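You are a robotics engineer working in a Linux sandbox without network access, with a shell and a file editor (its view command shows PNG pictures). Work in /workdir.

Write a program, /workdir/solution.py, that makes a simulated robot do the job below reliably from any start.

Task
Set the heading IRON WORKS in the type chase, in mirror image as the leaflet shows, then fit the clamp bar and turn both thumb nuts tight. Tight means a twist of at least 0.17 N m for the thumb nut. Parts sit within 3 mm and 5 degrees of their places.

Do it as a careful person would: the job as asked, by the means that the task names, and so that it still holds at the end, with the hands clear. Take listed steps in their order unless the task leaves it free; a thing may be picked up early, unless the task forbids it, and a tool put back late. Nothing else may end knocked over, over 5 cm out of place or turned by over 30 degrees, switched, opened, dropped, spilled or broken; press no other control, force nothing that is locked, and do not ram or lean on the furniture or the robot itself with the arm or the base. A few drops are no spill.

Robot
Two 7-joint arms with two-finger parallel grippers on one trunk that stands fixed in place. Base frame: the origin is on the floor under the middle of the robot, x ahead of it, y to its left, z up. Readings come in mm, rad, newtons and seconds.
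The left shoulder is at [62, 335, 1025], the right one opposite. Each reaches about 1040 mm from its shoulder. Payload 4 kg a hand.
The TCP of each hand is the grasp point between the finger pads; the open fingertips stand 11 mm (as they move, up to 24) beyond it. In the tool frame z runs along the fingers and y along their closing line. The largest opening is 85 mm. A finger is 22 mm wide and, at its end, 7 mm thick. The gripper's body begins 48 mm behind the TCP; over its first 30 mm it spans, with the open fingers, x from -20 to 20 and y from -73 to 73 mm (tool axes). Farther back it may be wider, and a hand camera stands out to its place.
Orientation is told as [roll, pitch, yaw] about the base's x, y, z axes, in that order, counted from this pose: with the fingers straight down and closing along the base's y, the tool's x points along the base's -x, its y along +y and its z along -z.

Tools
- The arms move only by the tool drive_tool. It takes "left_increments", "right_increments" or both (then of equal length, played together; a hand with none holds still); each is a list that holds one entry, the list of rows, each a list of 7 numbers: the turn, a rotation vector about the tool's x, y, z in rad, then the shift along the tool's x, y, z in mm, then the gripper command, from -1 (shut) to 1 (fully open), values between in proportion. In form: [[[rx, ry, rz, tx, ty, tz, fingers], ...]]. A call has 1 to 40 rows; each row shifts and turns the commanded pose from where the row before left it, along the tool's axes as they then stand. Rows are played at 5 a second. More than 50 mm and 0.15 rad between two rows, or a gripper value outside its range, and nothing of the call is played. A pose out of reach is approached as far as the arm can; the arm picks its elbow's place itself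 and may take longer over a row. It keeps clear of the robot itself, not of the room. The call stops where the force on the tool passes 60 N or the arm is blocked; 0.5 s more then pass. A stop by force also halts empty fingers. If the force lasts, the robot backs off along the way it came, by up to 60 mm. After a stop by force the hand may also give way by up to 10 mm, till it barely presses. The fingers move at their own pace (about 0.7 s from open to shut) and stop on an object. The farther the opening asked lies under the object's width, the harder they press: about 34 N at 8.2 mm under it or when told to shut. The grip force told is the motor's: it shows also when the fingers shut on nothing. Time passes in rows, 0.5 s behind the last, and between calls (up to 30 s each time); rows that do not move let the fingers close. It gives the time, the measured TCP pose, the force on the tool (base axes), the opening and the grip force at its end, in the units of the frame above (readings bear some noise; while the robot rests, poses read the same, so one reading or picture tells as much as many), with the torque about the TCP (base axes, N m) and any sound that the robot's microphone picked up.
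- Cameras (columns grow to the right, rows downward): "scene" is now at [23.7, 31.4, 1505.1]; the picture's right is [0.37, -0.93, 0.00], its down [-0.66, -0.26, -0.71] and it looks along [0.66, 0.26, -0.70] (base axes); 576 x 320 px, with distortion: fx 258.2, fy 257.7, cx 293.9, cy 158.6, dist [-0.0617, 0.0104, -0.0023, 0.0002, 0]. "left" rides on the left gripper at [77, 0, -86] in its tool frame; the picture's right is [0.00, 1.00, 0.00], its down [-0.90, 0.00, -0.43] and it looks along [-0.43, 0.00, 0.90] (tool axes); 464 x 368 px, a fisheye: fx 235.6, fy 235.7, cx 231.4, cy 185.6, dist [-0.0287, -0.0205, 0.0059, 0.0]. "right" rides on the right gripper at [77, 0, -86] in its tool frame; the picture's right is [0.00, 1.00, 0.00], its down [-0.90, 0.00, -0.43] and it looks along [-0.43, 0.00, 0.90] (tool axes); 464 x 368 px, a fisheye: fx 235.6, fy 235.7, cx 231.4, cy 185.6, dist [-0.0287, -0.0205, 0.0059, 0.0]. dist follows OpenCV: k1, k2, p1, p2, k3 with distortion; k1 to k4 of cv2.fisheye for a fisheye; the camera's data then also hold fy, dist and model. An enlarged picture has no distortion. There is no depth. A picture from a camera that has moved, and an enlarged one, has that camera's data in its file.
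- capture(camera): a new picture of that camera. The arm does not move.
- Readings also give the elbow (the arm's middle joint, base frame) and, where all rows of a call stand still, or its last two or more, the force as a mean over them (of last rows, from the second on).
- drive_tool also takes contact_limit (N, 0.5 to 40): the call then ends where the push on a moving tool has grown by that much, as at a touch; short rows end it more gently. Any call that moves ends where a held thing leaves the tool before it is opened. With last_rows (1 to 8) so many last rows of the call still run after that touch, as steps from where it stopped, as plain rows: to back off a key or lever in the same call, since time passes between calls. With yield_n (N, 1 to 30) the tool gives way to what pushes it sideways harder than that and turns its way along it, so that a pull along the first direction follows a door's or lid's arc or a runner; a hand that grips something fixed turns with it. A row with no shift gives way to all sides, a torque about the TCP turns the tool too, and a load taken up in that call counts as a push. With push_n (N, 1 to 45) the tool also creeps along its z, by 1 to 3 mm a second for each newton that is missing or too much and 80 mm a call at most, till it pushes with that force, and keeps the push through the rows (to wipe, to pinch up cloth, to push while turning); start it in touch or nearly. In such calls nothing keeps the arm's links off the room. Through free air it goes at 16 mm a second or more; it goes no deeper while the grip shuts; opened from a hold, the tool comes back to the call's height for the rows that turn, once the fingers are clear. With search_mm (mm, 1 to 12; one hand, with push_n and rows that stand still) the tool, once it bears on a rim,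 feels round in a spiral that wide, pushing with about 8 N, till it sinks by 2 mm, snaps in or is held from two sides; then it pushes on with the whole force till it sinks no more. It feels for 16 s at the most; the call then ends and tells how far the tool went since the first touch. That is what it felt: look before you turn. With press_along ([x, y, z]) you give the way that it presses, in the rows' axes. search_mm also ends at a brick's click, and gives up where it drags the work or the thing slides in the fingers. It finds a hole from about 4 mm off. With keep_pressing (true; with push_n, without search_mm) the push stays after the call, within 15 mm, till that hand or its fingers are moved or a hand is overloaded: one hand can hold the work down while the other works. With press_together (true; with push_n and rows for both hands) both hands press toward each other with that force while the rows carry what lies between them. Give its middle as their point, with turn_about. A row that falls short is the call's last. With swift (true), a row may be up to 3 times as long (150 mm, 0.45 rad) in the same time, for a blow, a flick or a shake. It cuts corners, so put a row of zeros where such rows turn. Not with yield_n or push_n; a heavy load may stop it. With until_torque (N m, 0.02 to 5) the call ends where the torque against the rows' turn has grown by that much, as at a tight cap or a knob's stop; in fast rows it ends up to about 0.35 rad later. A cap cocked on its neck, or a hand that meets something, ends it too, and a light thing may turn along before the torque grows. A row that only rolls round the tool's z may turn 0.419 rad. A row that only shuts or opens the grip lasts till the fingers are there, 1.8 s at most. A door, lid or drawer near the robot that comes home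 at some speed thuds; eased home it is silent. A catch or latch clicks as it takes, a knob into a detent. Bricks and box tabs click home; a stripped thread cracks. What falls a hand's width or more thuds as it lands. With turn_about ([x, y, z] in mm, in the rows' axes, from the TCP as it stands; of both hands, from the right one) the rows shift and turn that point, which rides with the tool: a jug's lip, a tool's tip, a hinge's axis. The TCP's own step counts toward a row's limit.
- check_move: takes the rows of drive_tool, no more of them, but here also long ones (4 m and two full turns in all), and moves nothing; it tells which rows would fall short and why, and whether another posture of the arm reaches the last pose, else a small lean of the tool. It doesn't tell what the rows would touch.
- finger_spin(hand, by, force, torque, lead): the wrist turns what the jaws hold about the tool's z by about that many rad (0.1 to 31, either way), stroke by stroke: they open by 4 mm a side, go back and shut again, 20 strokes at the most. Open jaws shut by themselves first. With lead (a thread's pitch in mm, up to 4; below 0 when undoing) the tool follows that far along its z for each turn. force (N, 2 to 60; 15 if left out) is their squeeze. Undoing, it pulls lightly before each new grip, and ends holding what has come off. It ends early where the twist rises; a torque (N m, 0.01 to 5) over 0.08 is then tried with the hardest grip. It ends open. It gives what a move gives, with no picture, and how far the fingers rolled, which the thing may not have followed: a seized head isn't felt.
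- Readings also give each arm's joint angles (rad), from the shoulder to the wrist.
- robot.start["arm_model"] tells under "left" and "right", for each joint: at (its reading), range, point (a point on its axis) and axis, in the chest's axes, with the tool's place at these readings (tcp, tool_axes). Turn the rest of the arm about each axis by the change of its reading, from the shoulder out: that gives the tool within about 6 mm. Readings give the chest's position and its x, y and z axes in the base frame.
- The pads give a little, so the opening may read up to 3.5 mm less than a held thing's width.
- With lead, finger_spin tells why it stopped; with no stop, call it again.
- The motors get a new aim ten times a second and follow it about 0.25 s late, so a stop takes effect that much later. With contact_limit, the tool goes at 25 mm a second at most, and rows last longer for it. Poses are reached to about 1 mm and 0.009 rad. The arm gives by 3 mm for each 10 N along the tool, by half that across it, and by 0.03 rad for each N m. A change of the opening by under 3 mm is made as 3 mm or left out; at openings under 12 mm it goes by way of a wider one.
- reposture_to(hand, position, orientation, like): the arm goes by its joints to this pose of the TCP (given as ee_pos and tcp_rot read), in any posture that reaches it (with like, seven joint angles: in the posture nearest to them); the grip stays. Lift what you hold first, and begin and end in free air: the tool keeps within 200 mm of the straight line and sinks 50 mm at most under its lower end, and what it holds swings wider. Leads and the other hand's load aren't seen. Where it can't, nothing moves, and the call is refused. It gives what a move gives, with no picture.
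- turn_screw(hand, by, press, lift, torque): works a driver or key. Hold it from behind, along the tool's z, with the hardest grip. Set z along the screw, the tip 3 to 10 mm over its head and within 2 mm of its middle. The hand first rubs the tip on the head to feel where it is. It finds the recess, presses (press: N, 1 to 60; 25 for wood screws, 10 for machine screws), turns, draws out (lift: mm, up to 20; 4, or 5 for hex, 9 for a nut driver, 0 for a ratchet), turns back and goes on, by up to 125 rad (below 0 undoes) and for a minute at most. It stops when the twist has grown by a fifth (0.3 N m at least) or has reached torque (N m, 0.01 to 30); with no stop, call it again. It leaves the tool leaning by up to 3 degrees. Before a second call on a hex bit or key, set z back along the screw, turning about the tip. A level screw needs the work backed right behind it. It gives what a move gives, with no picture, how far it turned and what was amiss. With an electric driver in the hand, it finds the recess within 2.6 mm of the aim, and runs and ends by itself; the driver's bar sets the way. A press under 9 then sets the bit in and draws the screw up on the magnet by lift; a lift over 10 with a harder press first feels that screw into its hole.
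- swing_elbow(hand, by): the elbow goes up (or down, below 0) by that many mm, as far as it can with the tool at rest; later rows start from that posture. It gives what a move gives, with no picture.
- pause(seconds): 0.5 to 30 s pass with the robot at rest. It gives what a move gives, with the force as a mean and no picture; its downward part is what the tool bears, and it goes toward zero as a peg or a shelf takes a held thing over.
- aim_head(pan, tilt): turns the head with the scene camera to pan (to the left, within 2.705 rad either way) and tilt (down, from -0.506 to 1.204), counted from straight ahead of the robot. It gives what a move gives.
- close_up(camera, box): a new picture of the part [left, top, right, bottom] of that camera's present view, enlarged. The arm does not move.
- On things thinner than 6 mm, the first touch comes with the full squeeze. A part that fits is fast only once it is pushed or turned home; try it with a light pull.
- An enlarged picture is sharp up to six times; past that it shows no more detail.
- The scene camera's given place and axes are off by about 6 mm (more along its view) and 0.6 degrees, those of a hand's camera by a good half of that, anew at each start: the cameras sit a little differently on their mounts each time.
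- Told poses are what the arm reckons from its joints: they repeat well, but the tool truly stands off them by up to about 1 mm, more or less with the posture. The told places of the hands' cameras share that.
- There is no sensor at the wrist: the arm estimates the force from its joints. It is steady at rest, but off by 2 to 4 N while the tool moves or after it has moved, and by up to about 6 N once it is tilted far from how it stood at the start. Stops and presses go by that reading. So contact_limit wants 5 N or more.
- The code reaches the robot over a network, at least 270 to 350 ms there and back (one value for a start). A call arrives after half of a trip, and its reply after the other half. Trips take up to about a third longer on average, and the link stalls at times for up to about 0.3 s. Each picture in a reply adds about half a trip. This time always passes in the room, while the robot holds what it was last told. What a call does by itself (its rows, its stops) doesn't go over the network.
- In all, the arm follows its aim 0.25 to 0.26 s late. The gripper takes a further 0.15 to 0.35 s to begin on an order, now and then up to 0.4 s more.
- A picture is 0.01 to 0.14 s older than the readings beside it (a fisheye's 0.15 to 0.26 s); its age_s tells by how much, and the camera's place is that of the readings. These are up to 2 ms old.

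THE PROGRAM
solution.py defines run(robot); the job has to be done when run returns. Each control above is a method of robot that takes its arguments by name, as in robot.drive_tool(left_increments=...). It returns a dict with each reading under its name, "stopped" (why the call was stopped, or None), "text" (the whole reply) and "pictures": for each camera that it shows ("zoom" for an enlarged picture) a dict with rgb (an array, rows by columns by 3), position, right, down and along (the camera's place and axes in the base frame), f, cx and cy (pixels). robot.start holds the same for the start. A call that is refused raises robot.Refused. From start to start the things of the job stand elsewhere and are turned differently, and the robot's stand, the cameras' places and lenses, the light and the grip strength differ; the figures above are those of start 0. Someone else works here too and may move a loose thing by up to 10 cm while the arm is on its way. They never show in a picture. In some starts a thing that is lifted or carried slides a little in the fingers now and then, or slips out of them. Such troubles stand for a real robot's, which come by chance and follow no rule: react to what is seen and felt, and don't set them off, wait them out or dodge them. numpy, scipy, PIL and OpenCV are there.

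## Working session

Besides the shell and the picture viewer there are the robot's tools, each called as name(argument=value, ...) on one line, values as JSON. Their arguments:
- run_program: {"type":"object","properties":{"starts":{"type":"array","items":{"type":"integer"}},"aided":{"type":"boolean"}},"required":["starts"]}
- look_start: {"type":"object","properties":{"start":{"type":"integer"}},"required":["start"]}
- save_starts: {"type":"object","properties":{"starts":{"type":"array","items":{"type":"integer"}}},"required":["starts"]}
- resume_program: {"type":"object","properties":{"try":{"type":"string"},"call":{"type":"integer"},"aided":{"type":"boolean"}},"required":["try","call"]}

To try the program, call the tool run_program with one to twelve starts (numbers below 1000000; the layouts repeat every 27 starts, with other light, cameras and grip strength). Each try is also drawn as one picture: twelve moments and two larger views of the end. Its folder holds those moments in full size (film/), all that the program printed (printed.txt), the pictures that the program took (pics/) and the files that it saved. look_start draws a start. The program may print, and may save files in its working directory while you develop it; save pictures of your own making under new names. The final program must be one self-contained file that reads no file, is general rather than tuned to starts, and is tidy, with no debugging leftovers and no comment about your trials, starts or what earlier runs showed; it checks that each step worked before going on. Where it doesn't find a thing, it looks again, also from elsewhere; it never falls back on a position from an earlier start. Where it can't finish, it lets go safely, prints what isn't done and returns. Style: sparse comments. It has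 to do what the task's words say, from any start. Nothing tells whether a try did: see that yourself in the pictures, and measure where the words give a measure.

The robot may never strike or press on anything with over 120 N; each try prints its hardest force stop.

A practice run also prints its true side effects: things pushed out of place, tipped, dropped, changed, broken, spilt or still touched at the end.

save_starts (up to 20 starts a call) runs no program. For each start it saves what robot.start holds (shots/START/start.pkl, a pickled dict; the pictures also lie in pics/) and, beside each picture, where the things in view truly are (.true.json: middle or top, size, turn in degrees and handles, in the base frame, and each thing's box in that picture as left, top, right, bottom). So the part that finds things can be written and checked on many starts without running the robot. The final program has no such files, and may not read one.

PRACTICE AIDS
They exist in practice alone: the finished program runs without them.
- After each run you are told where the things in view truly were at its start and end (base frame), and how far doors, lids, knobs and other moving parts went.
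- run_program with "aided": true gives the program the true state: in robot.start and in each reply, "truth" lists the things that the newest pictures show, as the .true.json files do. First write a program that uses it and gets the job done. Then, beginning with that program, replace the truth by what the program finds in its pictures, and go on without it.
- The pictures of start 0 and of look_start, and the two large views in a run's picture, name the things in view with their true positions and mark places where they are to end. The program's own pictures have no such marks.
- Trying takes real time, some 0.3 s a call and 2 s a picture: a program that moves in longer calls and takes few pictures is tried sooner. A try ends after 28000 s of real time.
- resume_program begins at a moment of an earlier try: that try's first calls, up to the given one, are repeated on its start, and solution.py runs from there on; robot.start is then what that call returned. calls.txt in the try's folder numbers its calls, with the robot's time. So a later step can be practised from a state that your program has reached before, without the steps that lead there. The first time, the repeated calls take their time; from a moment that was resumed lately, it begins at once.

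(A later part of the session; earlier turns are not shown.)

View /workdir/runs/013_start21/film.png

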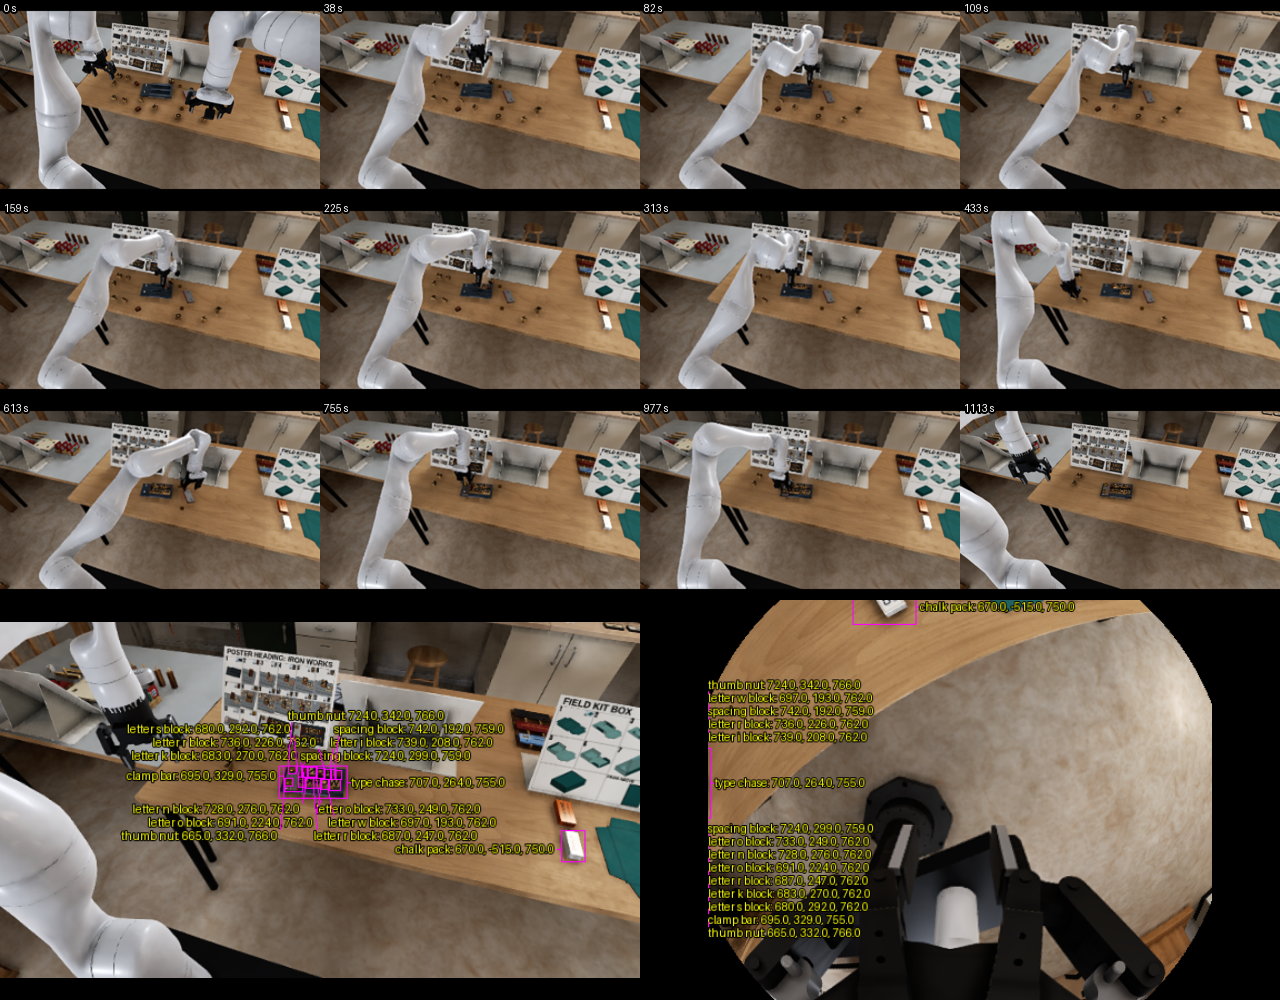

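```bash
cd /workdir; grep -v "^[0-9]* pic\|rise<\|^CHASE" runs/013_start21/trace.txt | grep -n "PRINT\|MEASURE\|HOLD\|LOSE\|LOCATE\|SEEK\|fit_block\|push_along\|real\|fit_bar\|fit_nut" | cut -c1-230
```

```text
14:HOLD spacer [ 2.19  0.06 -1.87] [ 0.18  2.93 -0.43] q 0.89
16:HOLD spacer [ 1.71  0.27 -1.27] [-0.22  0.16 -0.01] q 0.84
17:29 fit_block l t 73.2 [741.6, 194.5, 812.7] F [-0.3, -1.8, 2.7] op 30.1 q7 -1.8 
18:30 fit_block l t 74.7 [741.2, 194.5, 798.4] F [-1.2, -0.7, 1.3] op 30.1 q7 -1.8 
19:31 fit_block l t 76.4 [741.1, 194.3, 786.6] F [-0.2, -1.4, 3.5] op 30.1 q7 -1.8 
20:32 push_along<fit_block l t 78.9 [742.2, 192.7, 786.3] F [-1.5, 2.9, 3.5] op 30.1 q7 -1.8 
21:33 fingers<release<fit_block l t 81.0 [742.2, 192.7, 786.4] F [0.2, -2.1, 2.6] op 33.9 q7 -1.8 
22:34 check<fit_block l t 82.5 [742.8, 188.6, 821.7] F [-0.3, -1.1, 0.8] op 33.9 q7 -1.8 
23:MEASURE spacer in line 1 () (array([-0.88,  0.25,  0.03]), -0.9, 'q', 0.69)
27:SEEK [('I', 591.4, 398.5, 750.5, 'up', 0.0, 0.0, 1.0, 'yaw', 152, 'q', 0.77)]
31:HOLD I [ 1.6   0.05 -1.25] [ 0.31  2.07 -0.23] q 0.82
33:HOLD I [ 1.63  0.07 -0.98] [-0.03  1.98 -0.22] q 0.74
34:49 fit_block l t 112.0 [738.6, 216.3, 811.4] F [-0.6, -1.9, 1.7] op 30.1 q7 -1.8 
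35:50 fit_block l t 113.5 [738.0, 216.3, 798.3] F [-1.6, -0.6, 3.1] op 30.1 q7 -1.8 
36:51 fit_block l t 115.2 [737.8, 216.5, 786.1] F [-0.5, -2.4, 1.5] op 30.1 q7 -1.8 
37:52 push_along<fit_block l t 117.6 [738.4, 214.1, 786.2] F [-1.6, 3.1, 2.4] op 30.1 q7 -1.8 
38:53 fingers<release<fit_block l t 119.6 [738.3, 214.2, 786.2] F [-1.7, -1.3, 1.8] op 33.9 q7 -1.8 
39:54 check<fit_block l t 121.2 [738.7, 210.9, 821.0] F [-1.8, -1.8, 3.0] op 33.9 q7 -1.8 
40:MEASURE I in line 1 () (array([-5.2 , -0.01,  0.  ]), 0.2, 'q', 0.64)
41:56 go<shut_hand_at<close_gap<fit_block l t 123.7 [735.5, 232.7, 825.2] F [0.1, -2.2, 1.4] op 0.0 q7 -1.7 
42:57 close_gap<fit_block l t 126.8 [735.6, 232.5, 780.1] F [-0.8, -1.6, 2.6] op 0.0 q7 -1.7 
43:58 push_along<close_gap<fit_block l t 130.3 [737.2, 225.0, 780.0] F [-1.6, 2.9, 3.1] op 0.0 q7 -1.7 
44:59 close_gap<fit_block l t 131.3 [736.6, 226.6, 779.9] F [-0.3, -2.7, 1.2] op 0.0 q7 -1.7 
45:60 close_gap<fit_block l t 132.4 [737.4, 227.4, 804.4] F [-0.6, -1.4, -0.5] op 0.0 q7 -1.7 
46:61 check<close_gap<fit_block l t 133.8 [737.3, 227.0, 840.6] F [0.0, -1.9, 2.1] op 33.9 q7 -1.8 
47:MEASURE I in line 1 () (array([1.88, 0.16, 0.01]), 0.1, 'q', 0.69)
51:HOLD R [ 1.25  0.13 -1.63] [-0.1   3.65 -0.  ] q 0.76
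53:HOLD R [ 1.16  0.12 -1.53] [0.   2.97 0.34] q 0.87
54:72 fit_block l t 153.3 [736.0, 229.2, 812.5] F [-1.3, -2.4, 0.9] op 30.1 q7 1.1 
55:73 fit_block l t 154.8 [735.8, 228.7, 798.7] F [-1.8, -1.9, 2.8] op 30.1 q7 1.1 
56:74 fit_block l t 156.5 [735.8, 229.0, 786.6] F [0.4, -2.3, 3.7] op 30.1 q7 1.1 
57:75 push_along<fit_block l t 159.1 [736.7, 225.3, 786.2] F [-2.0, 1.7, 4.3] op 30.1 q7 1.1 
58:76 fingers<release<fit_block l t 160.6 [737.0, 223.0, 786.5] F [-1.4, -1.3, 1.1] op 33.9 q7 1.1 
59:77 check<fit_block l t 162.0 [737.4, 222.9, 822.0] F [-0.9, -1.0, 2.1] op 33.9 q7 1.1 
60:MEASURE R in line 1 () (array([-1.18, -0.21, -0.01]), 1.4, 'q', 0.6)
64:HOLD O [ 0.68  0.07 -1.28] [-0.03  1.04  0.67] q 0.77
66:HOLD O [ 0.3   0.07 -1.16] [-0.04  1.08  0.17] q 0.88
67:88 fit_block l t 181.9 [731.8, 251.0, 810.8] F [-0.7, -3.3, 1.9] op 30.1 q7 1.1 
68:89 fit_block l t 183.3 [732.3, 250.8, 797.1] F [-1.0, -1.3, 2.3] op 30.1 q7 1.1 
69:90 fit_block l t 184.9 [732.5, 250.8, 795.2] F [-3.0, -1.7, 1.9] op 30.1 q7 1.1 stopped in row 2 (left hand): the force on the tool changed by as much
70:PRINT O in line 1: it did not go into the channel; trying again
77:MEASURE spacer in line 1 () (array([-0.46, -0.05, -0.05]), 0.4, 'q', 0.6)
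78:MEASURE I in line 1 () (array([-5.3 , -0.61,  0.01]), 2.0, 'q', 0.67)
79:MEASURE R in line 1 () (array([-0.52,  0.03, -0.1 ]), 1.2, 'q', 0.55)
84:HOLD O [-0.21  0.09 -0.52] [-0.06  1.26  0.04] q 0.87
86:HOLD O [ 0.29  0.14 -0.21] [-0.05  1.57  0.21] q 0.87
87:110 fit_block l t 223.9 [732.0, 251.8, 811.3] F [-0.4, -2.6, 0.8] op 30.1 q7 1.1 
88:111 fit_block l t 225.3 [731.8, 251.7, 798.1] F [-1.0, -1.3, 2.2] op 30.1 q7 1.1 
89:112 fit_block l t 227.0 [731.5, 251.7, 786.4] F [-0.6, -1.7, 2.5] op 30.1 q7 1.1 
90:113 push_along<fit_block l t 229.8 [732.9, 247.9, 786.0] F [-4.5, 4.1, 3.2] op 30.1 q7 1.1 
91:114 fingers<release<fit_block l t 231.6 [733.0, 247.9, 786.1] F [-1.4, -0.6, 2.6] op 33.9 q7 1.1 
92:115 check<fit_block l t 233.1 [732.9, 245.0, 821.4] F [0.8, -1.4, 2.3] op 33.6 q7 1.1 
93:MEASURE O in line 1 () (array([ 0.01,  0.19, -0.01]), 0.2, 'q', 0.61)
104:HOLD N [-0.2   0.19 -0.7 ] [-0.34  0.42 -0.02] q 0.8
106:HOLD N [ 0.34  0.1  -3.27] [0.06 0.77 0.24] q 0.82
107:136 fit_block l t 276.6 [727.4, 278.0, 815.5] F [-0.3, -1.8, 1.5] op 30.1 q7 1.2 
108:137 fit_block l t 277.9 [727.8, 278.5, 802.0] F [-0.2, -3.0, 3.2] op 30.1 q7 1.2 
109:138 fit_block l t 279.7 [727.5, 278.5, 789.7] F [-0.2, -2.2, 4.0] op 30.1 q7 1.2 
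110:139 push_along<fit_block l t 282.3 [728.5, 273.7, 789.8] F [-1.6, 1.9, 1.1] op 30.1 q7 1.2 
111:140 fingers<release<fit_block l t 283.7 [728.5, 271.5, 789.8] F [0.1, -1.4, 1.0] op 33.9 q7 1.2 
112:141 check<fit_block l t 285.2 [728.6, 271.4, 824.9] F [-1.3, -0.8, 3.0] op 33.9 q7 1.2 
113:MEASURE N in line 1 () (array([ 0.01, -0.06, -0.01]), -0.7, 'q', 0.52)
117:HOLD spacer [ 2.19  0.2  -2.17] [-0.18  3.39 -0.32] q 0.79
119:HOLD spacer [ 2.62  0.07 -2.86] [-0.05  1.81  0.01] q 0.9
120:152 fit_block l t 304.4 [723.4, 304.4, 811.5] F [-2.0, -2.5, 0.9] op 30.1 q7 -1.6 
121:153 fit_block l t 305.9 [723.3, 304.5, 798.0] F [-0.6, -2.2, 2.2] op 30.1 q7 -1.6 
122:154 fit_block l t 307.7 [723.6, 304.7, 786.0] F [0.4, -0.8, 1.9] op 30.1 q7 -1.6 
123:155 push_along<fit_block l t 310.4 [724.2, 300.6, 786.0] F [-3.8, 2.3, 2.1] op 30.1 q7 -1.6 
124:156 fingers<release<fit_block l t 312.7 [724.3, 300.4, 786.2] F [-1.7, -0.5, 0.9] op 33.6 q7 -1.6 
125:157 check<fit_block l t 314.1 [724.5, 297.3, 821.2] F [-1.6, -1.4, 0.9] op 33.9 q7 -1.6 
126:MEASURE spacer in line 1 () (array([-0.6 ,  0.15,  0.03]), 0.7, 'q', 0.78)
140:HOLD W [ 0.03  0.   -0.9 ] [ 0.41 -0.52  0.29] q 0.87
142:HOLD W [ 0.43  0.02 -0.54] [-0.02 -0.05  0.09] q 0.82
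143:182 fit_block l t 365.9 [696.1, 195.8, 809.9] F [-1.4, -2.3, 2.0] op 30.1 q7 -1.8 
144:183 fit_block l t 367.2 [695.8, 196.0, 797.0] F [-2.1, -2.3, 2.7] op 30.1 q7 -1.8 
145:184 fit_block l t 369.1 [695.9, 195.9, 784.6] F [-1.3, -2.5, 2.3] op 30.1 q7 -1.8 
146:185 push_along<fit_block l t 371.5 [696.6, 193.1, 785.0] F [-3.7, 3.0, 4.2] op 30.1 q7 -1.8 
147:186 fingers<release<fit_block l t 373.4 [696.6, 193.1, 785.0] F [-1.7, -1.1, 2.6] op 33.9 q7 -1.8 
148:187 check<fit_block l t 374.8 [696.9, 190.7, 820.1] F [-2.1, -2.2, 1.2] op 33.9 q7 -1.8 
149:MEASURE W in line 2 () (array([-0.07,  0.21, -0.01]), 0.4, 'q', 0.58)
160:HOLD O [ 0.28  0.11 -0.39] [-0.34  0.52 -0.02] q 0.82
162:HOLD O [ 0.39  0.06 -0.28] [0.18 0.62 0.26] q 0.88
163:208 fit_block l t 414.6 [691.0, 225.6, 812.0] F [0.3, -1.2, 3.1] op 30.1 q7 1.1 
164:209 fit_block l t 416.1 [690.6, 225.6, 798.7] F [-1.6, -1.8, 2.8] op 30.1 q7 1.1 
165:210 fit_block l t 417.9 [690.7, 225.6, 786.4] F [-0.4, -1.0, 3.6] op 30.1 q7 1.1 
166:211 push_along<fit_block l t 420.5 [691.5, 221.8, 786.9] F [-1.6, 3.1, 2.2] op 30.1 q7 1.1 
167:212 fingers<release<fit_block l t 421.9 [692.5, 219.3, 786.3] F [0.1, -2.8, 2.0] op 33.9 q7 1.1 
168:213 check<fit_block l t 423.4 [691.7, 218.7, 822.0] F [-0.8, -1.8, 0.8] op 33.9 q7 1.1 
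169:MEASURE O in line 2 () (array([-0.19,  0.34, -0.01]), -0.1, 'q', 0.55)
173:HOLD R [ 1.48  0.07 -1.01] [-0.08  4.12  0.32] q 0.8
175:HOLD R [ 1.03  0.06 -1.01] [-0.1   3.2   0.08] q 0.81
176:224 fit_block l t 442.4 [686.7, 251.6, 811.7] F [-0.5, -1.8, 2.8] op 30.1 q7 -1.6 
177:225 fit_block l t 443.7 [686.9, 251.3, 799.3] F [-0.6, -2.3, 3.6] op 30.1 q7 -1.6 
178:226 fit_block l t 445.3 [686.6, 251.1, 795.6] F [-1.6, -1.6, 3.2] op 30.1 q7 -1.6 stopped in row 2 (left hand): the force on the tool changed by as much
179:PRINT R in line 2: it did not go into the channel; trying again
186:MEASURE spacer in line 1 () (array([-0.21,  0.28, -0.09]), -0.1, 'q', 0.65)
187:MEASURE I in line 1 () (array([-5.05, -0.48,  0.03]), -0.2, 'q', 0.66)
188:MEASURE R in line 1 () (array([-0.02, -0.17, -0.06]), 0.8, 'q', 0.58)
189:MEASURE O in line 1 () (array([-0.18,  0.26, -0.01]), -0.3, 'q', 0.67)
190:MEASURE N in line 1 () (array([-0.24, -0.48,  0.02]), 1.1, 'q', 0.57)
191:MEASURE spacer in line 1 () (array([-0.06,  0.51, -0.11]), -0.4, 'q', 0.72)
192:MEASURE W in line 2 () (array([-0.02,  0.12, -0.04]), 0.4, 'q', 0.62)
193:MEASURE O in line 2 () (array([-0.11,  0.18, -0.05]), -0.9, 'q', 0.57)
198:HOLD R [ 0.24  0.08 -1.74] [-0.08  3.94  0.12] q 0.85
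200:HOLD R [ 0.63  0.09 -1.74] [0.11 3.58 0.34] q 0.87
201:246 fit_block l t 487.6 [686.1, 251.8, 811.8] F [-0.9, -1.6, 2.9] op 30.1 q7 1.1 
202:247 fit_block l t 489.0 [686.5, 251.4, 798.4] F [-1.9, -0.8, 3.2] op 30.1 q7 1.1 
203:248 fit_block l t 490.8 [686.2, 251.6, 786.2] F [-1.1, -1.0, 2.3] op 30.1 q7 1.1 
204:249 push_along<fit_block l t 493.4 [687.1, 248.3, 786.3] F [-2.0, 1.6, 1.4] op 30.1 q7 1.1 
205:250 fingers<release<fit_block l t 495.3 [687.0, 248.5, 786.3] F [-1.8, -2.6, 1.9] op 33.9 q7 1.1 
206:251 check<fit_block l t 496.7 [687.7, 244.8, 821.5] F [0.0, -1.6, 1.9] op 33.9 q7 1.1 
207:MEASURE R in line 2 () (array([ 0.14,  0.06, -0.01]), -1.2, 'q', 0.56)
211:HOLD K [ 0.32  0.05 -0.67] [-0.18  1.11 -0.44] q 0.71
213:HOLD K [ 0.6   0.03 -0.37] [0.36 1.08 0.33] q 0.8
214:262 fit_block l t 517.6 [683.3, 272.5, 812.0] F [-0.8, -1.6, 2.0] op 30.1 q7 1.1 
215:263 fit_block l t 519.1 [683.0, 272.2, 798.8] F [-1.2, -0.8, 4.2] op 30.1 q7 1.1 
216:264 fit_block l t 520.7 [683.2, 271.7, 794.9] F [-1.0, -1.7, 1.5] op 30.1 q7 1.1 stopped in row 2 (left hand): the force on the tool changed by as much
217:PRINT K in line 2: it did not go into the channel; trying again
224:MEASURE spacer in line 1 () (array([-0.17,  0.29, -0.08]), 0.0, 'q', 0.6)
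225:MEASURE I in line 1 () (array([-0.11, -0.24, -0.02]), -0.2, 'q', 0.66)
226:MEASURE R in line 1 () (array([-0.18, -0.26, -0.03]), -1.3, 'q', 0.6)
227:MEASURE O in line 1 () (array([-0.17,  0.26, -0.03]), 0.4, 'q', 0.67)
228:MEASURE N in line 1 () (array([-0.12, -0.37,  0.01]), 1.0, 'q', 0.58)
229:MEASURE spacer in line 1 () (array([-0.12,  0.41, -0.11]), -0.6, 'q', 0.67)
230:MEASURE W in line 2 () (array([ 0.03,  0.06, -0.08]), 0.7, 'q', 0.64)
231:MEASURE O in line 2 () (array([-0.23,  0.03, -0.05]), 0.5, 'q', 0.63)
232:MEASURE R in line 2 () (array([-0.32,  0.13, -0.03]), 0.2, 'q', 0.6)
236:HOLD K [ 0.52  0.13 -1.07] [-0.43  0.09 -0.22] q 0.77
238:HOLD K [ 0.89  0.09 -1.07] [-0.01  0.24  0.11] q 0.77
239:283 fit_block l t 554.9 [683.2, 272.9, 811.3] F [-0.8, -1.6, 2.2] op 30.1 q7 -1.7 
240:284 fit_block l t 556.3 [682.7, 272.3, 798.3] F [-1.5, -1.9, 2.2] op 30.1 q7 -1.7 
241:285 fit_block l t 558.0 [683.2, 272.4, 785.9] F [-1.8, -1.7, 2.8] op 30.1 q7 -1.7 
242:286 push_along<fit_block l t 560.5 [683.6, 269.8, 785.8] F [-2.8, 3.3, 2.9] op 30.1 q7 -1.7 
243:287 fingers<release<fit_block l t 562.5 [683.7, 269.5, 785.8] F [-1.9, -2.2, 2.2] op 33.6 q7 -1.7 
244:288 check<fit_block l t 563.9 [683.7, 267.0, 820.8] F [-0.3, -1.0, 1.2] op 33.9 q7 -1.7 
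245:MEASURE K in line 2 () (array([-0.22,  0.06, -0.01]), 0.4, 'q', 0.54)
249:HOLD S [-0.2   0.14  0.  ] [-0.07 -0.49  0.12] q 0.75
251:HOLD S [-0.2   0.06  0.14] [ 0.17 -1.05  0.02] q 0.87
252:299 fit_block l t 582.7 [678.6, 296.0, 810.7] F [-1.1, -2.0, 3.1] op 30.1 q7 1.1 
253:300 fit_block l t 584.1 [679.3, 295.8, 797.4] F [-0.3, -0.9, 3.4] op 30.1 q7 1.1 
254:301 fit_block l t 585.8 [679.2, 295.9, 785.9] F [-2.6, -0.3, 6.2] op 30.1 q7 1.1 
255:302 push_along<fit_block l t 588.2 [679.7, 292.1, 786.1] F [-2.2, 2.9, 5.0] op 30.1 q7 1.1 
256:303 fingers<release<fit_block l t 589.7 [680.4, 289.9, 784.9] F [-1.5, -0.8, 0.4] op 33.6 q7 1.1 
257:304 check<fit_block l t 591.2 [679.8, 289.6, 820.6] F [-0.7, -2.2, 0.6] op 33.9 q7 1.1 
258:MEASURE S in line 2 () (array([ 0.29,  0.27, -0.01]), 1.7, 'q', 0.79)
261:MEASURE spacer in line 1 () (array([-0.06,  0.28, -0.08]), 0.1, 'q', 0.6)
262:MEASURE I in line 1 () (array([-4.65, -0.11, -0.05]), -0.0, 'q', 0.63)
263:MEASURE R in line 1 () (array([-0.04, -0.19, -0.04]), 0.2, 'q', 0.65)
264:MEASURE O in line 1 () (array([-0.09,  0.2 , -0.03]), -0.5, 'q', 0.68)
265:MEASURE N in line 1 () (array([-0.26, -0.28, -0.01]), -0.2, 'q', 0.57)
266:MEASURE spacer in line 1 () (array([-0.05,  0.17, -0.12]), 0.6, 'q', 0.79)
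267:MEASURE W in line 2 () (array([-0.  ,  0.09, -0.05]), 0.1, 'q', 0.61)
268:MEASURE O in line 2 () (array([-0.17, -0.02, -0.03]), -0.4, 'q', 0.62)
269:MEASURE R in line 2 () (array([-0.1 , -0.02, -0.06]), -1.3, 'q', 0.65)
270:MEASURE K in line 2 () (array([-0.29,  0.11,  0.01]), 0.8, 'q', 0.6)
271:MEASURE S in line 2 () (array([-0.27,  0.34, -0.1 ]), 0.9, 'q', 0.79)
275:HOLD bar [-0.33 -0.02 -0.13] [ 0.2   0.83 -0.23] q 0.9
277:LOSE ('bar', 653.6, 79.5, 790.7, 'up', -0.0, 0.0, 1.0, 'yaw', -138, 'q', 0.76)
279:PRINT clamp bar: it slipped out of the fingers; trying again
281:SEEK [('bar', 675.7, 82.5, 745.5, 'up', -0.0, 0.0, 1.0, 'yaw', -158, 'q', 0.7)]
284:MEASURE spacer in line 1 () (array([-0.31,  0.29, -0.1 ]), -0.2, 'q', 0.63)
285:MEASURE I in line 1 () (array([-4.95, -0.32,  0.03]), 0.3, 'q', 0.64)
286:MEASURE R in line 1 () (array([ 0.03, -0.12, -0.03]), 1.5, 'q', 0.57)
287:MEASURE O in line 1 () (array([-0.14,  0.26,  0.  ]), 0.3, 'q', 0.71)
288:MEASURE N in line 1 () (array([-0.22, -0.45,  0.03]), 0.7, 'q', 0.56)
289:MEASURE spacer in line 1 () (array([ 0.  ,  0.19, -0.08]), 0.8, 'q', 0.75)
290:MEASURE W in line 2 () (array([-0.06,  0.3 ,  0.  ]), -0.2, 'q', 0.61)
291:MEASURE O in line 2 () (array([-0.09,  0.09, -0.04]), -1.0, 'q', 0.64)
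292:MEASURE R in line 2 () (array([-0.03,  0.07, -0.08]), -0.7, 'q', 0.7)
293:MEASURE K in line 2 () (array([-0.16,  0.03,  0.02]), 0.8, 'q', 0.69)
294:MEASURE S in line 2 () (array([-0.28,  0.51, -0.09]), 0.9, 'q', 0.74)
298:HOLD bar [-0.11  0.09 -0.9 ] [ 0.41 -0.11  0.14] q 0.9
300:HOLD bar [ 0.58  0.08 -0.59] [0.15 0.25 0.01] q 0.91
301:334 fit_bar l t 667.0 [701.6, 329.7, 802.2] F [-1.4, -1.7, 0.5] op 46.1 q7 -0.3 
302:335 fit_bar l t 668.6 [702.1, 329.8, 791.8] F [-0.1, -1.3, 1.8] op 46.1 q7 -0.3 
303:336 fingers<release<fit_bar l t 670.1 [702.2, 329.9, 792.3] F [-1.0, -0.8, 2.7] op 52.5 q7 -0.3 
304:337 check<fit_bar l t 671.5 [702.6, 329.2, 827.5] F [-1.3, -2.0, 2.0] op 52.5 q7 -0.3 
305:MEASURE clamp bar () (array([-0.28,  0.08,  0.13]), 0.2, 'q', 0.74)
309:HOLD nut [-0.94  0.04  0.73] [ 0.1  -0.14 -0.16] q 0.89
311:HOLD nut [-0.64  0.05  0.47] [ 0.05 -0.62  0.11] q 0.85
312:348 fit_nut l t 690.0 [724.6, 341.6, 800.9] F [-0.8, -1.2, 1.0] op 24.0 q7 -0.1 
313:349 fit_nut l t 692.0 [725.2, 341.3, 794.6] F [-1.4, -1.9, 2.2] op 24.0 q7 -0.1 stopped in row 5 (left hand): the force on the tool changed by as much
314:350 spin<fit_nut l t 754.5 [724.2, 341.6, 791.7] F [-2.0, -0.3, 1.8] op 35.5 q7 2.9  fingers rolled=15.708 strokes=6
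315:351 spin<fit_nut l t 825.9 [724.3, 341.7, 789.1] F [-3.0, -1.7, 2.3] op 35.5 q7 2.8  fingers rolled=15.533 strokes=6
316:352 spin<fit_nut l t 874.5 [724.0, 341.9, 789.4] F [-0.7, -1.5, 2.3] op 36.5 q7 0.5 the twist at the wrist rose to the torque asked for fingers rolled=6.51 strokes=5
317:353 check<fit_nut l t 876.0 [724.6, 342.0, 824.7] F [-1.7, -1.1, 2.6] op 36.5 q7 0.5 
318:MEASURE thumb nut 1 () (array([-0.09,  0.07, -1.05]), 0.0, 'q', 0.7)
329:HOLD nut [-0.61  0.09  0.4 ] [-0.01 -0.92 -0.11] q 0.89
331:HOLD nut [-0.43  0.04  0.25] [ 0.04 -1.41  0.11] q 0.86
332:374 fit_nut l t 912.2 [666.1, 331.6, 801.1] F [-1.7, -1.0, 4.2] op 24.0 q7 0.0 
333:375 fit_nut l t 914.1 [666.6, 331.6, 794.6] F [-1.7, -1.3, 3.9] op 24.0 q7 0.0 stopped in row 5 (left hand): the force on the tool changed by as much
334:376 spin<fit_nut l t 976.8 [665.0, 331.7, 792.2] F [-0.9, -3.0, 1.1] op 35.5 q7 2.8  fingers rolled=15.708 strokes=6
335:377 spin<fit_nut l t 1047.7 [664.2, 331.8, 790.1] F [-0.3, -1.8, 1.3] op 35.2 q7 2.8  fingers rolled=15.708 strokes=6
336:378 spin<fit_nut l t 1096.2 [664.8, 331.6, 789.0] F [-1.6, -1.8, 1.9] op 35.2 q7 0.2 the twist at the wrist rose to the torque asked for fingers rolled=6.301 strokes=5
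337:379 check<fit_nut l t 1097.7 [664.9, 332.3, 824.4] F [-1.1, -0.6, 1.6] op 35.2 q7 0.2 
338:MEASURE thumb nut 2 () (array([-0.16,  0.05, -1.28]), 0.0, 'q', 0.64)
341:MEASURE spacer in line 1 () (array([-0.22,  0.28, -0.08]), -0.1, 'q', 0.7)
342:MEASURE clamp bar () (array([-0.1 , -0.08, -0.29]), 0.3, 'q', 0.64)
343:MEASURE thumb nut 1 () (array([-0.11,  0.01, -1.09]), -0.0, 'q', 0.76)
344:MEASURE N in line 1 () (array([-0.28, -0.28,  0.02]), 0.2, 'q', 0.56)
345:MEASURE R in line 1 () (array([ 0.07, -0.27, -0.04]), 0.4, 'q', 0.63)
346:MEASURE R in line 2 () (array([-0.05,  0.04, -0.05]), -1.7, 'q', 0.66)
347:MEASURE K in line 2 () (array([-0.12, -0.02, -0.  ]), 1.0, 'q', 0.64)
348:MEASURE W in line 2 () (array([ 0.04,  0.15, -0.02]), 0.2, 'q', 0.61)
349:MEASURE I in line 1 () (array([-4.72, -0.2 , -0.01]), -0.3, 'q', 0.6)
350:MEASURE thumb nut 2 () (array([-0.17,  0.05, -1.21]), -0.0, 'q', 0.83)
351:MEASURE O in line 1 () (array([-0.04,  0.22, -0.02]), -0.5, 'q', 0.71)
352:MEASURE S in line 2 () (array([-0.15,  0.45, -0.07]), 2.0, 'q', 0.79)
353:MEASURE O in line 2 () (array([-0.09, -0.02, -0.03]), -1.4, 'q', 0.63)
354:MEASURE spacer in line 1 () (array([ 0.63,  0.24, -0.01]), 2.2, 'q', 0.59)
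356:PRINT Not done: I in line 1
357:real 1520 cpu 86
```

```bash
cd /workdir; grep -n "def fit_block" -A22 src_v1/*.py | cut -c1-170; f=runs/013_start3/trace.txt; tail -1 $f; n=$(grep -n "HOLD bar" $f | head -1 | cut -d: -f1); tail -n +$n $f | grep -v "^[0-9]* pic\|rise<\|go<face\|MEASURE [A-Zs].* line" | cut -c1-220 | head -120
```

```text
src_v1/d_job.py:474:    def fit_block(self, step):
src_v1/d_job.py-475-        arm = self.left
src_v1/d_job.py-476-
src_v1/d_job.py-477-        def at(x, z):
src_v1/d_job.py-478-            return self.chase @ flat(x, 0, z) @ step.place
src_v1/d_job.py-479-
src_v1/d_job.py-480-        self.bear(at(-3, 24), settle=1)
src_v1/d_job.py-481-        arm.arrived()
src_v1/d_job.py-482-        self.bear(at(-3, 13), contact_limit=8, settle=0)
src_v1/d_job.py-483-        self.bear(at(-3, 0.2), contact_limit=12)
src_v1/d_job.py-484-        if self.held.pose[2, 3] > at(0, 3)[2, 3]:
src_v1/d_job.py-485-            raise Trouble("it did not go into the channel")
src_v1/d_job.py-486-        self.push_home(step, 3)
src_v1/d_job.py-487-        self.release()
src_v1/d_job.py-488-        arm.move(raised(arm.aim, 35))
src_v1/d_job.py-489-        off, quality = self.measure(step, arm.look_round(at(0, 15)[:3, 3], 0.5))
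src_v1/d_job.py-490-        self.report(step, off, quality)
src_v1/d_job.py-491-
src_v1/d_job.py-492-    def push_home(self, step, gap):
src_v1/d_job.py-493-        arm = self.left
src_v1/d_job.py-494-        arm.drive(shifted(arm.aim, (gap + 4) * self.chase[:3, 0]), contact_limit=6, step=1.0)
src_v1/d_job.py-495-
src_v1/d_job.py-496-    def report(self, step, off, quality):
real 2667 cpu 290
HOLD bar [-0.07  0.04 -0.68] [ 0.09 -0.01 -0.26] q 0.92
262 carry l t 552.7 [724.5, 312.2, 812.2] F [0.2, -0.4, -2.0] op 46.0 q7 0.0 
HOLD bar [ 0.84  0.14 -0.68] [-0.14  0.63 -0.2 ] q 0.92
CHASE True [718.6  245.68 739.74] -90.1
265 fit_bar l t 556.2 [725.3, 312.4, 801.2] F [2.1, -0.4, -1.8] op 46.0 q7 0.0 
266 fit_bar l t 557.9 [725.5, 312.1, 791.3] F [5.6, 0.5, 0.5] op 46.0 q7 0.0 
267 fingers<release<fit_bar l t 559.9 [724.4, 312.1, 791.3] F [2.6, 0.0, 0.4] op 52.4 q7 0.0 
268 check<fit_bar l t 561.4 [724.8, 312.5, 827.0] F [2.1, -0.8, -2.2] op 52.4 q7 0.0 
CHASE True [718.44 245.36 739.7 ] -90.2
MEASURE clamp bar () (array([0.08, 0.26, 0.58]), 0.5, 'q', 0.86)
270 go<recheck<take l t 565.3 [637.8, 101.2, 827.5] F [2.5, -0.8, -2.7] op 36.4 q7 0.0 
RECHECK True ('nut', 636.1, 99.4, 746.2, 'up', 0.0, 0.0, 1.0, 'yaw', 61, 'q', 0.84) left 12.0
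274 fingers<pick<take l t 571.2 [637.6, 100.4, 767.5] F [2.1, 1.7, 0.6] op 24.0 q7 0.0 
HOLD nut [-0.77  0.17  0.39] [-0.26 -0.67  0.22] q 0.89
276 carry l t 576.3 [748.4, 319.4, 812.1] F [1.1, -1.5, 0.1] op 24.0 q7 0.1 
HOLD nut [-0.04  0.13  0.35] [-0.08 -0.38  0.03] q 0.87
CHASE True [718.55 245.52 739.68] -90.2
279 fit_nut l t 579.8 [749.5, 319.8, 800.9] F [1.4, 1.2, -0.2] op 24.0 q7 0.1 
280 fit_nut l t 581.6 [750.1, 320.3, 795.2] F [3.4, 0.8, -0.1] op 24.0 q7 0.1 stopped in row 5 (left hand): the force on the tool changed by as much
281 spin<fit_nut l t 644.5 [750.0, 320.3, 792.0] F [2.0, -0.1, 0.5] op 37.2 q7 2.7  fingers rolled=15.359 strokes=6
282 spin<fit_nut l t 704.2 [749.6, 320.0, 789.1] F [1.5, 0.2, 0.8] op 36.4 q7 2.7  fingers rolled=12.566 strokes=5
283 spin<fit_nut l t 768.3 [750.3, 320.0, 786.3] F [3.3, 0.6, -0.4] op 35.5 q7 0.5 the twist at the wrist rose to the torque asked for fingers rolled=10.28 strokes=6
284 check<fit_nut l t 769.8 [750.0, 320.3, 821.5] F [2.5, 0.4, 0.5] op 35.5 q7 0.5 
CHASE True [718.43 245.9  739.72] -90.2
MEASURE thumb nut 1 () (array([-0.04,  0.04, -1.27]), -0.0, 'q', 0.72)
286 park<use<go<recheck l t 776.4 [393.0, 503.3, 1060.3] F [3.1, -1.8, -0.3] op 35.5 q7 0.1 
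287 fingers<use<go<recheck r t 777.5 [392.0, -502.9, 1059.6] F [0.7, 0.5, -1.1] op 85.2 q7 0.2 
289 go<recheck<shift<take r t 782.4 [669.4, -182.3, 826.8] F [0.7, 0.3, -1.1] op 36.4 q7 -1.8 
RECHECK True ('nut', 669.4, -182.2, 746.2, 'up', 0.0, 0.0, 1.0, 'yaw', 0, 'q', 0.78) right 12.0
293 fingers<pick<shift<take r t 788.3 [669.8, -182.4, 767.1] F [1.6, -0.9, 1.1] op 23.6 q7 -1.8 
294 carry<put_down<shift<take r t 791.0 [618.9, -74.8, 811.7] F [2.2, -0.5, 0.3] op 23.6 q7 -2.0 
295 put_down<shift<take r t 792.2 [619.2, -74.4, 783.8] F [1.1, -1.4, -0.7] op 23.6 q7 -2.0 
296 put_down<shift<take r t 794.1 [618.5, -74.6, 767.0] F [1.2, -0.7, 1.2] op 23.6 q7 -1.9 
297 fingers<release<put_down<shift r t 795.6 [618.5, -74.6, 767.0] F [0.8, -0.7, 1.3] op 31.9 q7 -1.9 
299 park<use<go<recheck r t 801.8 [393.4, -503.6, 1059.5] F [1.8, 1.0, 0.6] op 31.9 q7 0.2 
300 go<recheck<take l t 807.0 [619.6, -73.9, 826.7] F [1.2, 0.1, 0.1] op 35.5 q7 0.0 
RECHECK True ('nut', 618.7, -75.7, 746.2, 'up', 0.0, 0.0, 1.0, 'yaw', 0, 'q', 0.86) left 12.0
304 fingers<pick<take l t 813.2 [619.5, -75.1, 766.4] F [3.7, -0.6, -0.1] op 24.0 q7 0.0 
HOLD nut [-0.75  0.07  0.48] [ 0.16  0.09 -0.08] q 0.89
306 carry l t 819.1 [689.1, 320.7, 811.8] F [1.4, 0.5, -1.4] op 24.0 q7 -0.0 
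HOLD nut [-0.36  0.11  0.41] [-0.03  0.09  0.05] q 0.87
CHASE True [718.69 245.29 739.79] -90.3
309 fit_nut l t 822.3 [689.6, 320.5, 800.6] F [2.0, 0.5, -0.8] op 24.0 q7 -0.0 
310 fit_nut l t 824.7 [690.2, 320.4, 794.2] F [1.7, 1.3, 0.8] op 24.0 q7 -0.0 stopped in row 7 (left hand): the force on the tool changed by as much
311 spin<fit_nut l t 888.0 [689.7, 320.6, 790.2] F [1.7, 0.1, 0.0] op 36.8 q7 2.8  fingers rolled=15.708 strokes=6
312 spin<fit_nut l t 959.6 [690.3, 320.7, 786.3] F [1.4, -0.5, 0.0] op 36.4 q7 2.8  fingers rolled=15.708 strokes=6
313 spin<fit_nut l t 1030.0 [689.3, 321.6, 784.7] F [1.7, -0.9, -0.5] op 35.5 q7 1.0  fingers rolled=10.524 strokes=6
314 spin<fit_nut l t 1095.7 [689.7, 321.1, 784.5] F [1.8, -1.2, -1.9] op 35.5 q7 1.0  fingers rolled=9.477 strokes=6
315 spin<fit_nut l t 1124.8 [690.1, 320.5, 785.0] F [2.0, 0.2, -1.3] op 36.0 q7 0.4 it turns too hard, or the strokes slip, at about 0.28 N m fingers rolled=2.025 strokes=4
316 check<fit_nut l t 1126.3 [690.0, 320.3, 819.5] F [0.8, -0.5, -0.5] op 36.0 q7 0.4 
CHASE True [718.39 245.57 739.89] -90.4
MEASURE thumb nut 2 () (array([-0.05,  0.03, -0.9 ]), -0.0, 'q', 0.75)
318 fit_nut l t 1128.7 [690.1, 319.3, 784.2] F [1.4, -0.3, -1.0] op 36.0 q7 0.4 
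319 spin<fit_nut l t 1196.8 [689.4, 320.2, 788.9] F [1.0, 0.2, -0.7] op 36.4 q7 -2.9  fingers rolled=-13.107 strokes=6
320 spin<fit_nut l t 1265.7 [689.8, 320.2, 792.3] F [1.1, 0.2, -0.9] op 35.5 q7 -2.7  fingers rolled=-12.392 strokes=5
321 spin<fit_nut l t 1333.9 [689.6, 320.0, 795.3] F [-0.3, -0.5, -1.1] op 35.5 q7 -2.7  fingers rolled=-12.566 strokes=5
322 fingers<fit_nut l t 1334.9 [689.6, 320.0, 795.3] F [-0.3, -0.5, -1.1] op 35.5 q7 -2.7 
LOSE ('nut', 688.9, 319.8, 765.0, 'up', 0.0, -0.0, 1.0, 'yaw', -90, 'q', 0.75)
PRINT thumb nut 2: it did not run down tight; trying again
CHASE True [718.32 245.89 739.98] -90.3
LOCATE nut ('nut', 688.7, 320.2, 772.6, 'up', 0.01, -0.0, 1.0, 'yaw', 180, 'q', 0.56)
SEEK [('nut', 688.7, 320.2, 772.6, 'up', 0.01, -0.0, 1.0, 'yaw', 180, 'q', 0.56)]
334 go<recheck<shift<put_right l t 1376.0 [689.6, 320.6, 853.4] F [1.0, -0.7, -0.3] op 36.0 q7 1.0 
RECHECK True ('nut', 689.0, 320.1, 772.6, 'up', 0.01, -0.0, 1.0, 'yaw', 180, 'q', 0.56) left 12.0
338 fingers<pick<shift<put_right l t 1382.0 [690.1, 321.1, 793.0] F [1.7, 0.8, 0.6] op 23.6 q7 1.0 
339 carry<put_down<shift<put_right l t 1383.6 [642.3, 327.0, 811.3] F [1.2, -0.9, -1.7] op 13.9 q7 1.0 stopped in row 4 (left hand): the held thing left the tool; the comman
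LOSE ('nut', 641.5, 326.1, 790.9, 'up', 0.0, -0.0, 1.0, 'yaw', -180, 'q', 0.56)
340 fingers<carry<put_down<shift l t 1384.9 [642.1, 327.0, 811.2] F [1.5, 1.1, 0.0] op 28.1 q7 1.0 
PRINT thumb nut 2: it slipped out of the fingers; trying again
CHASE False [718.32 245.89 739.98] -90.3
LOCATE nut ('nut', 675.5, 316.1, 772.5, 'up', -0.01, 0.02, 1.0, 'yaw', 30, 'q', 0.81)
SEEK [('nut', 675.5, 316.1, 772.5, 'up', -0.01, 0.02, 1.0, 'yaw', 30, 'q', 0.81)]
352 go<recheck<shift<put_right l t 1428.2 [676.5, 316.1, 853.0] F [1.9, 0.2, -0.8] op 36.0 q7 0.2 
RECHECK True ('nut', 675.6, 315.8, 772.5, 'up', -0.01, 0.02, 1.0, 'yaw', 30, 'q', 0.81) left 12.0
356 fingers<pick<shift<put_right l t 1434.1 [677.4, 316.5, 793.2] F [1.2, 0.3, 1.8] op 23.6 q7 0.2 
357 carry<put_down<shift<put_right l t 1435.6 [686.8, 370.4, 813.5] F [1.3, -0.8, -1.4] op 13.9 q7 0.3 stopped in row 4 (left hand): the held thing left the tool; the comman
LOSE ('nut', 685.2, 369.7, 792.8, 'up', -0.01, 0.01, 1.0, 'yaw', 30, 'q', 0.81)
358 fingers<carry<put_down<shift l t 1437.1 [686.5, 370.6, 813.7] F [2.1, 0.3, 0.1] op 28.1 q7 0.3 
PRINT thumb nut 2: it slipped out of the fingers; trying again
CHASE False [718.32 245.89 739.98] -90.3
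LOCATE nut ('nut', 677.1, 317.8, 772.5, 'up', 0.02, -0.0, 1.0, 'yaw', 15, 'q', 0.68)
SEEK [('nut', 677.1, 317.8, 772.5, 'up', 0.02, -0.0, 1.0, 'yaw', 15, 'q', 0.68)]
370 go<recheck<shift<put_right l t 1480.2 [680.1, 319.5, 855.5] F [0.2, 1.0, 0.3] op 35.5 q7 -0.2 
RECHECK True ('nut', 677.3, 317.7, 772.5, 'up', 0.02, -0.0, 1.0, 'yaw', 15, 'q', 0.68) left 12.0
374 fingers<pick<shift<put_right l t 1486.0 [680.2, 319.0, 794.9] F [1.0, 0.5, 0.2] op 23.2 q7 -0.2 
375 carry<put_down<shift<put_right l t 1487.6 [687.8, 365.1, 814.6] F [2.4, -1.6, 0.3] op 13.7 q7 -0.2 stopped in row 3 (left hand): the held thing left the tool; the comman
LOSE ('nut', 684.8, 363.6, 792.2, 'up', 0.01, -0.0, 1.0, 'yaw', 15, 'q', 0.68)
376 fingers<carry<put_down<shift l t 1489.1 [687.8, 365.0, 814.7] F [0.7, -0.8, -0.7] op 27.6 q7 -0.2 
PRINT thumb nut 2: it slipped out of the fingers; trying again
CHASE False [718.32 245.89 739.98] -90.3
LOCATE nut ('nut', 735.6, 321.6, 764.0, 'up', 0.04, 0.03, 1.0, 'yaw', -120, 'q', 0.74)
SEEK [('nut', 735.6, 321.6, 764.0, 'up', 0.04, 0.03, 1.0, 'yaw', -120, 'q', 0.74)]
LOSE ('nut', 735.6, 321.6, 764.0, 'up', 0.04, 0.03, 1.0, 'yaw', -120, 'q', 0.74)
PRINT thumb nut 2: there is no way to move it; trying again
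CHASE False [718.32 245.89 739.98] -90.3
LOCATE nut ('nut', 735.6, 321.8, 764.2, 'up', 0.04, -0.0, 1.0, 'yaw', -120, 'q', 0.76)
SEEK [('nut', 735.6, 321.8, 764.2, 'up', 0.04, -0.0, 1.0, 'yaw', -120, 'q', 0.76)]
LOSE ('nut', 735.6, 321.8, 764.2, 'up', 0.04, -0.0, 1.0, 'yaw', -120, 'q', 0.76)
PRINT thumb nut 2: there is no way to move it; trying again
CHASE False [718.32 245.89 739.98] -90.3
LOCATE nut ('nut', 735.8, 322.1, 764.1, 'up', -0.01, 0.01, 1.0, 'yaw', -135, 'q', 0.84)
SEEK [('nut', 735.8, 322.1, 764.1, 'up', -0.01, 0.01, 1.0, 'yaw', -135, 'q', 0.84)]
LOSE ('nut', 735.8, 322.1, 764.1, 'up', -0.01, 0.01, 1.0, 'yaw', -135, 'q', 0.84)
PRINT thumb nut 2: there is no way to move it; trying again
CHASE False [718.32 245.89 739.98] -90.3
LOCATE nut ('nut', 735.6, 322.1, 764.2, 'up', -0.01, 0.02, 1.0, 'yaw', -180, 'q', 0.85)
SEEK [('nut', 735.6, 322.1, 764.2, 'up', -0.01, 0.02, 1.0, 'yaw', -180, 'q', 0.85)]
LOSE ('nut', 735.6, 322.1, 764.2, 'up', -0.01, 0.02, 1.0, 'yaw', -180, 'q', 0.85)
PRINT thumb nut 2: there is no way to move it; trying again
CHASE False [718.32 245.89 739.98] -90.3
LOCATE nut ('nut', 735.7, 322.2, 764.4, 'up', 0.04, -0.02, 1.0, 'yaw', 150, 'q', 0.82)
SEEK [('nut', 735.7, 322.2, 764.4, 'up', 0.04, -0.02, 1.0, 'yaw', 150, 'q', 0.82)]
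LOSE ('nut', 735.7, 322.2, 764.4, 'up', 0.04, -0.02, 1.0, 'yaw', 150, 'q', 0.82)
PRINT thumb nut 2: there is no way to move it; trying again
CHASE False [718.32 245.89 739.98] -90.3
LOCATE nut ('nut', 735.8, 322.1, 764.5, 'up', 0.04, 0.01, 1.0, 'yaw', 135, 'q', 0.78)
SEEK [('nut', 735.8, 322.1, 764.5, 'up', 0.04, 0.01, 1.0, 'yaw', 135, 'q', 0.78)]
LOSE ('nut', 735.8, 322.1, 764.5, 'up', 0.04, 0.01, 1.0, 'yaw', 135, 'q', 0.78)
PRINT thumb nut 2: there is no way to move it; trying again
CHASE False [718.32 245.89 739.98] -90.3
```

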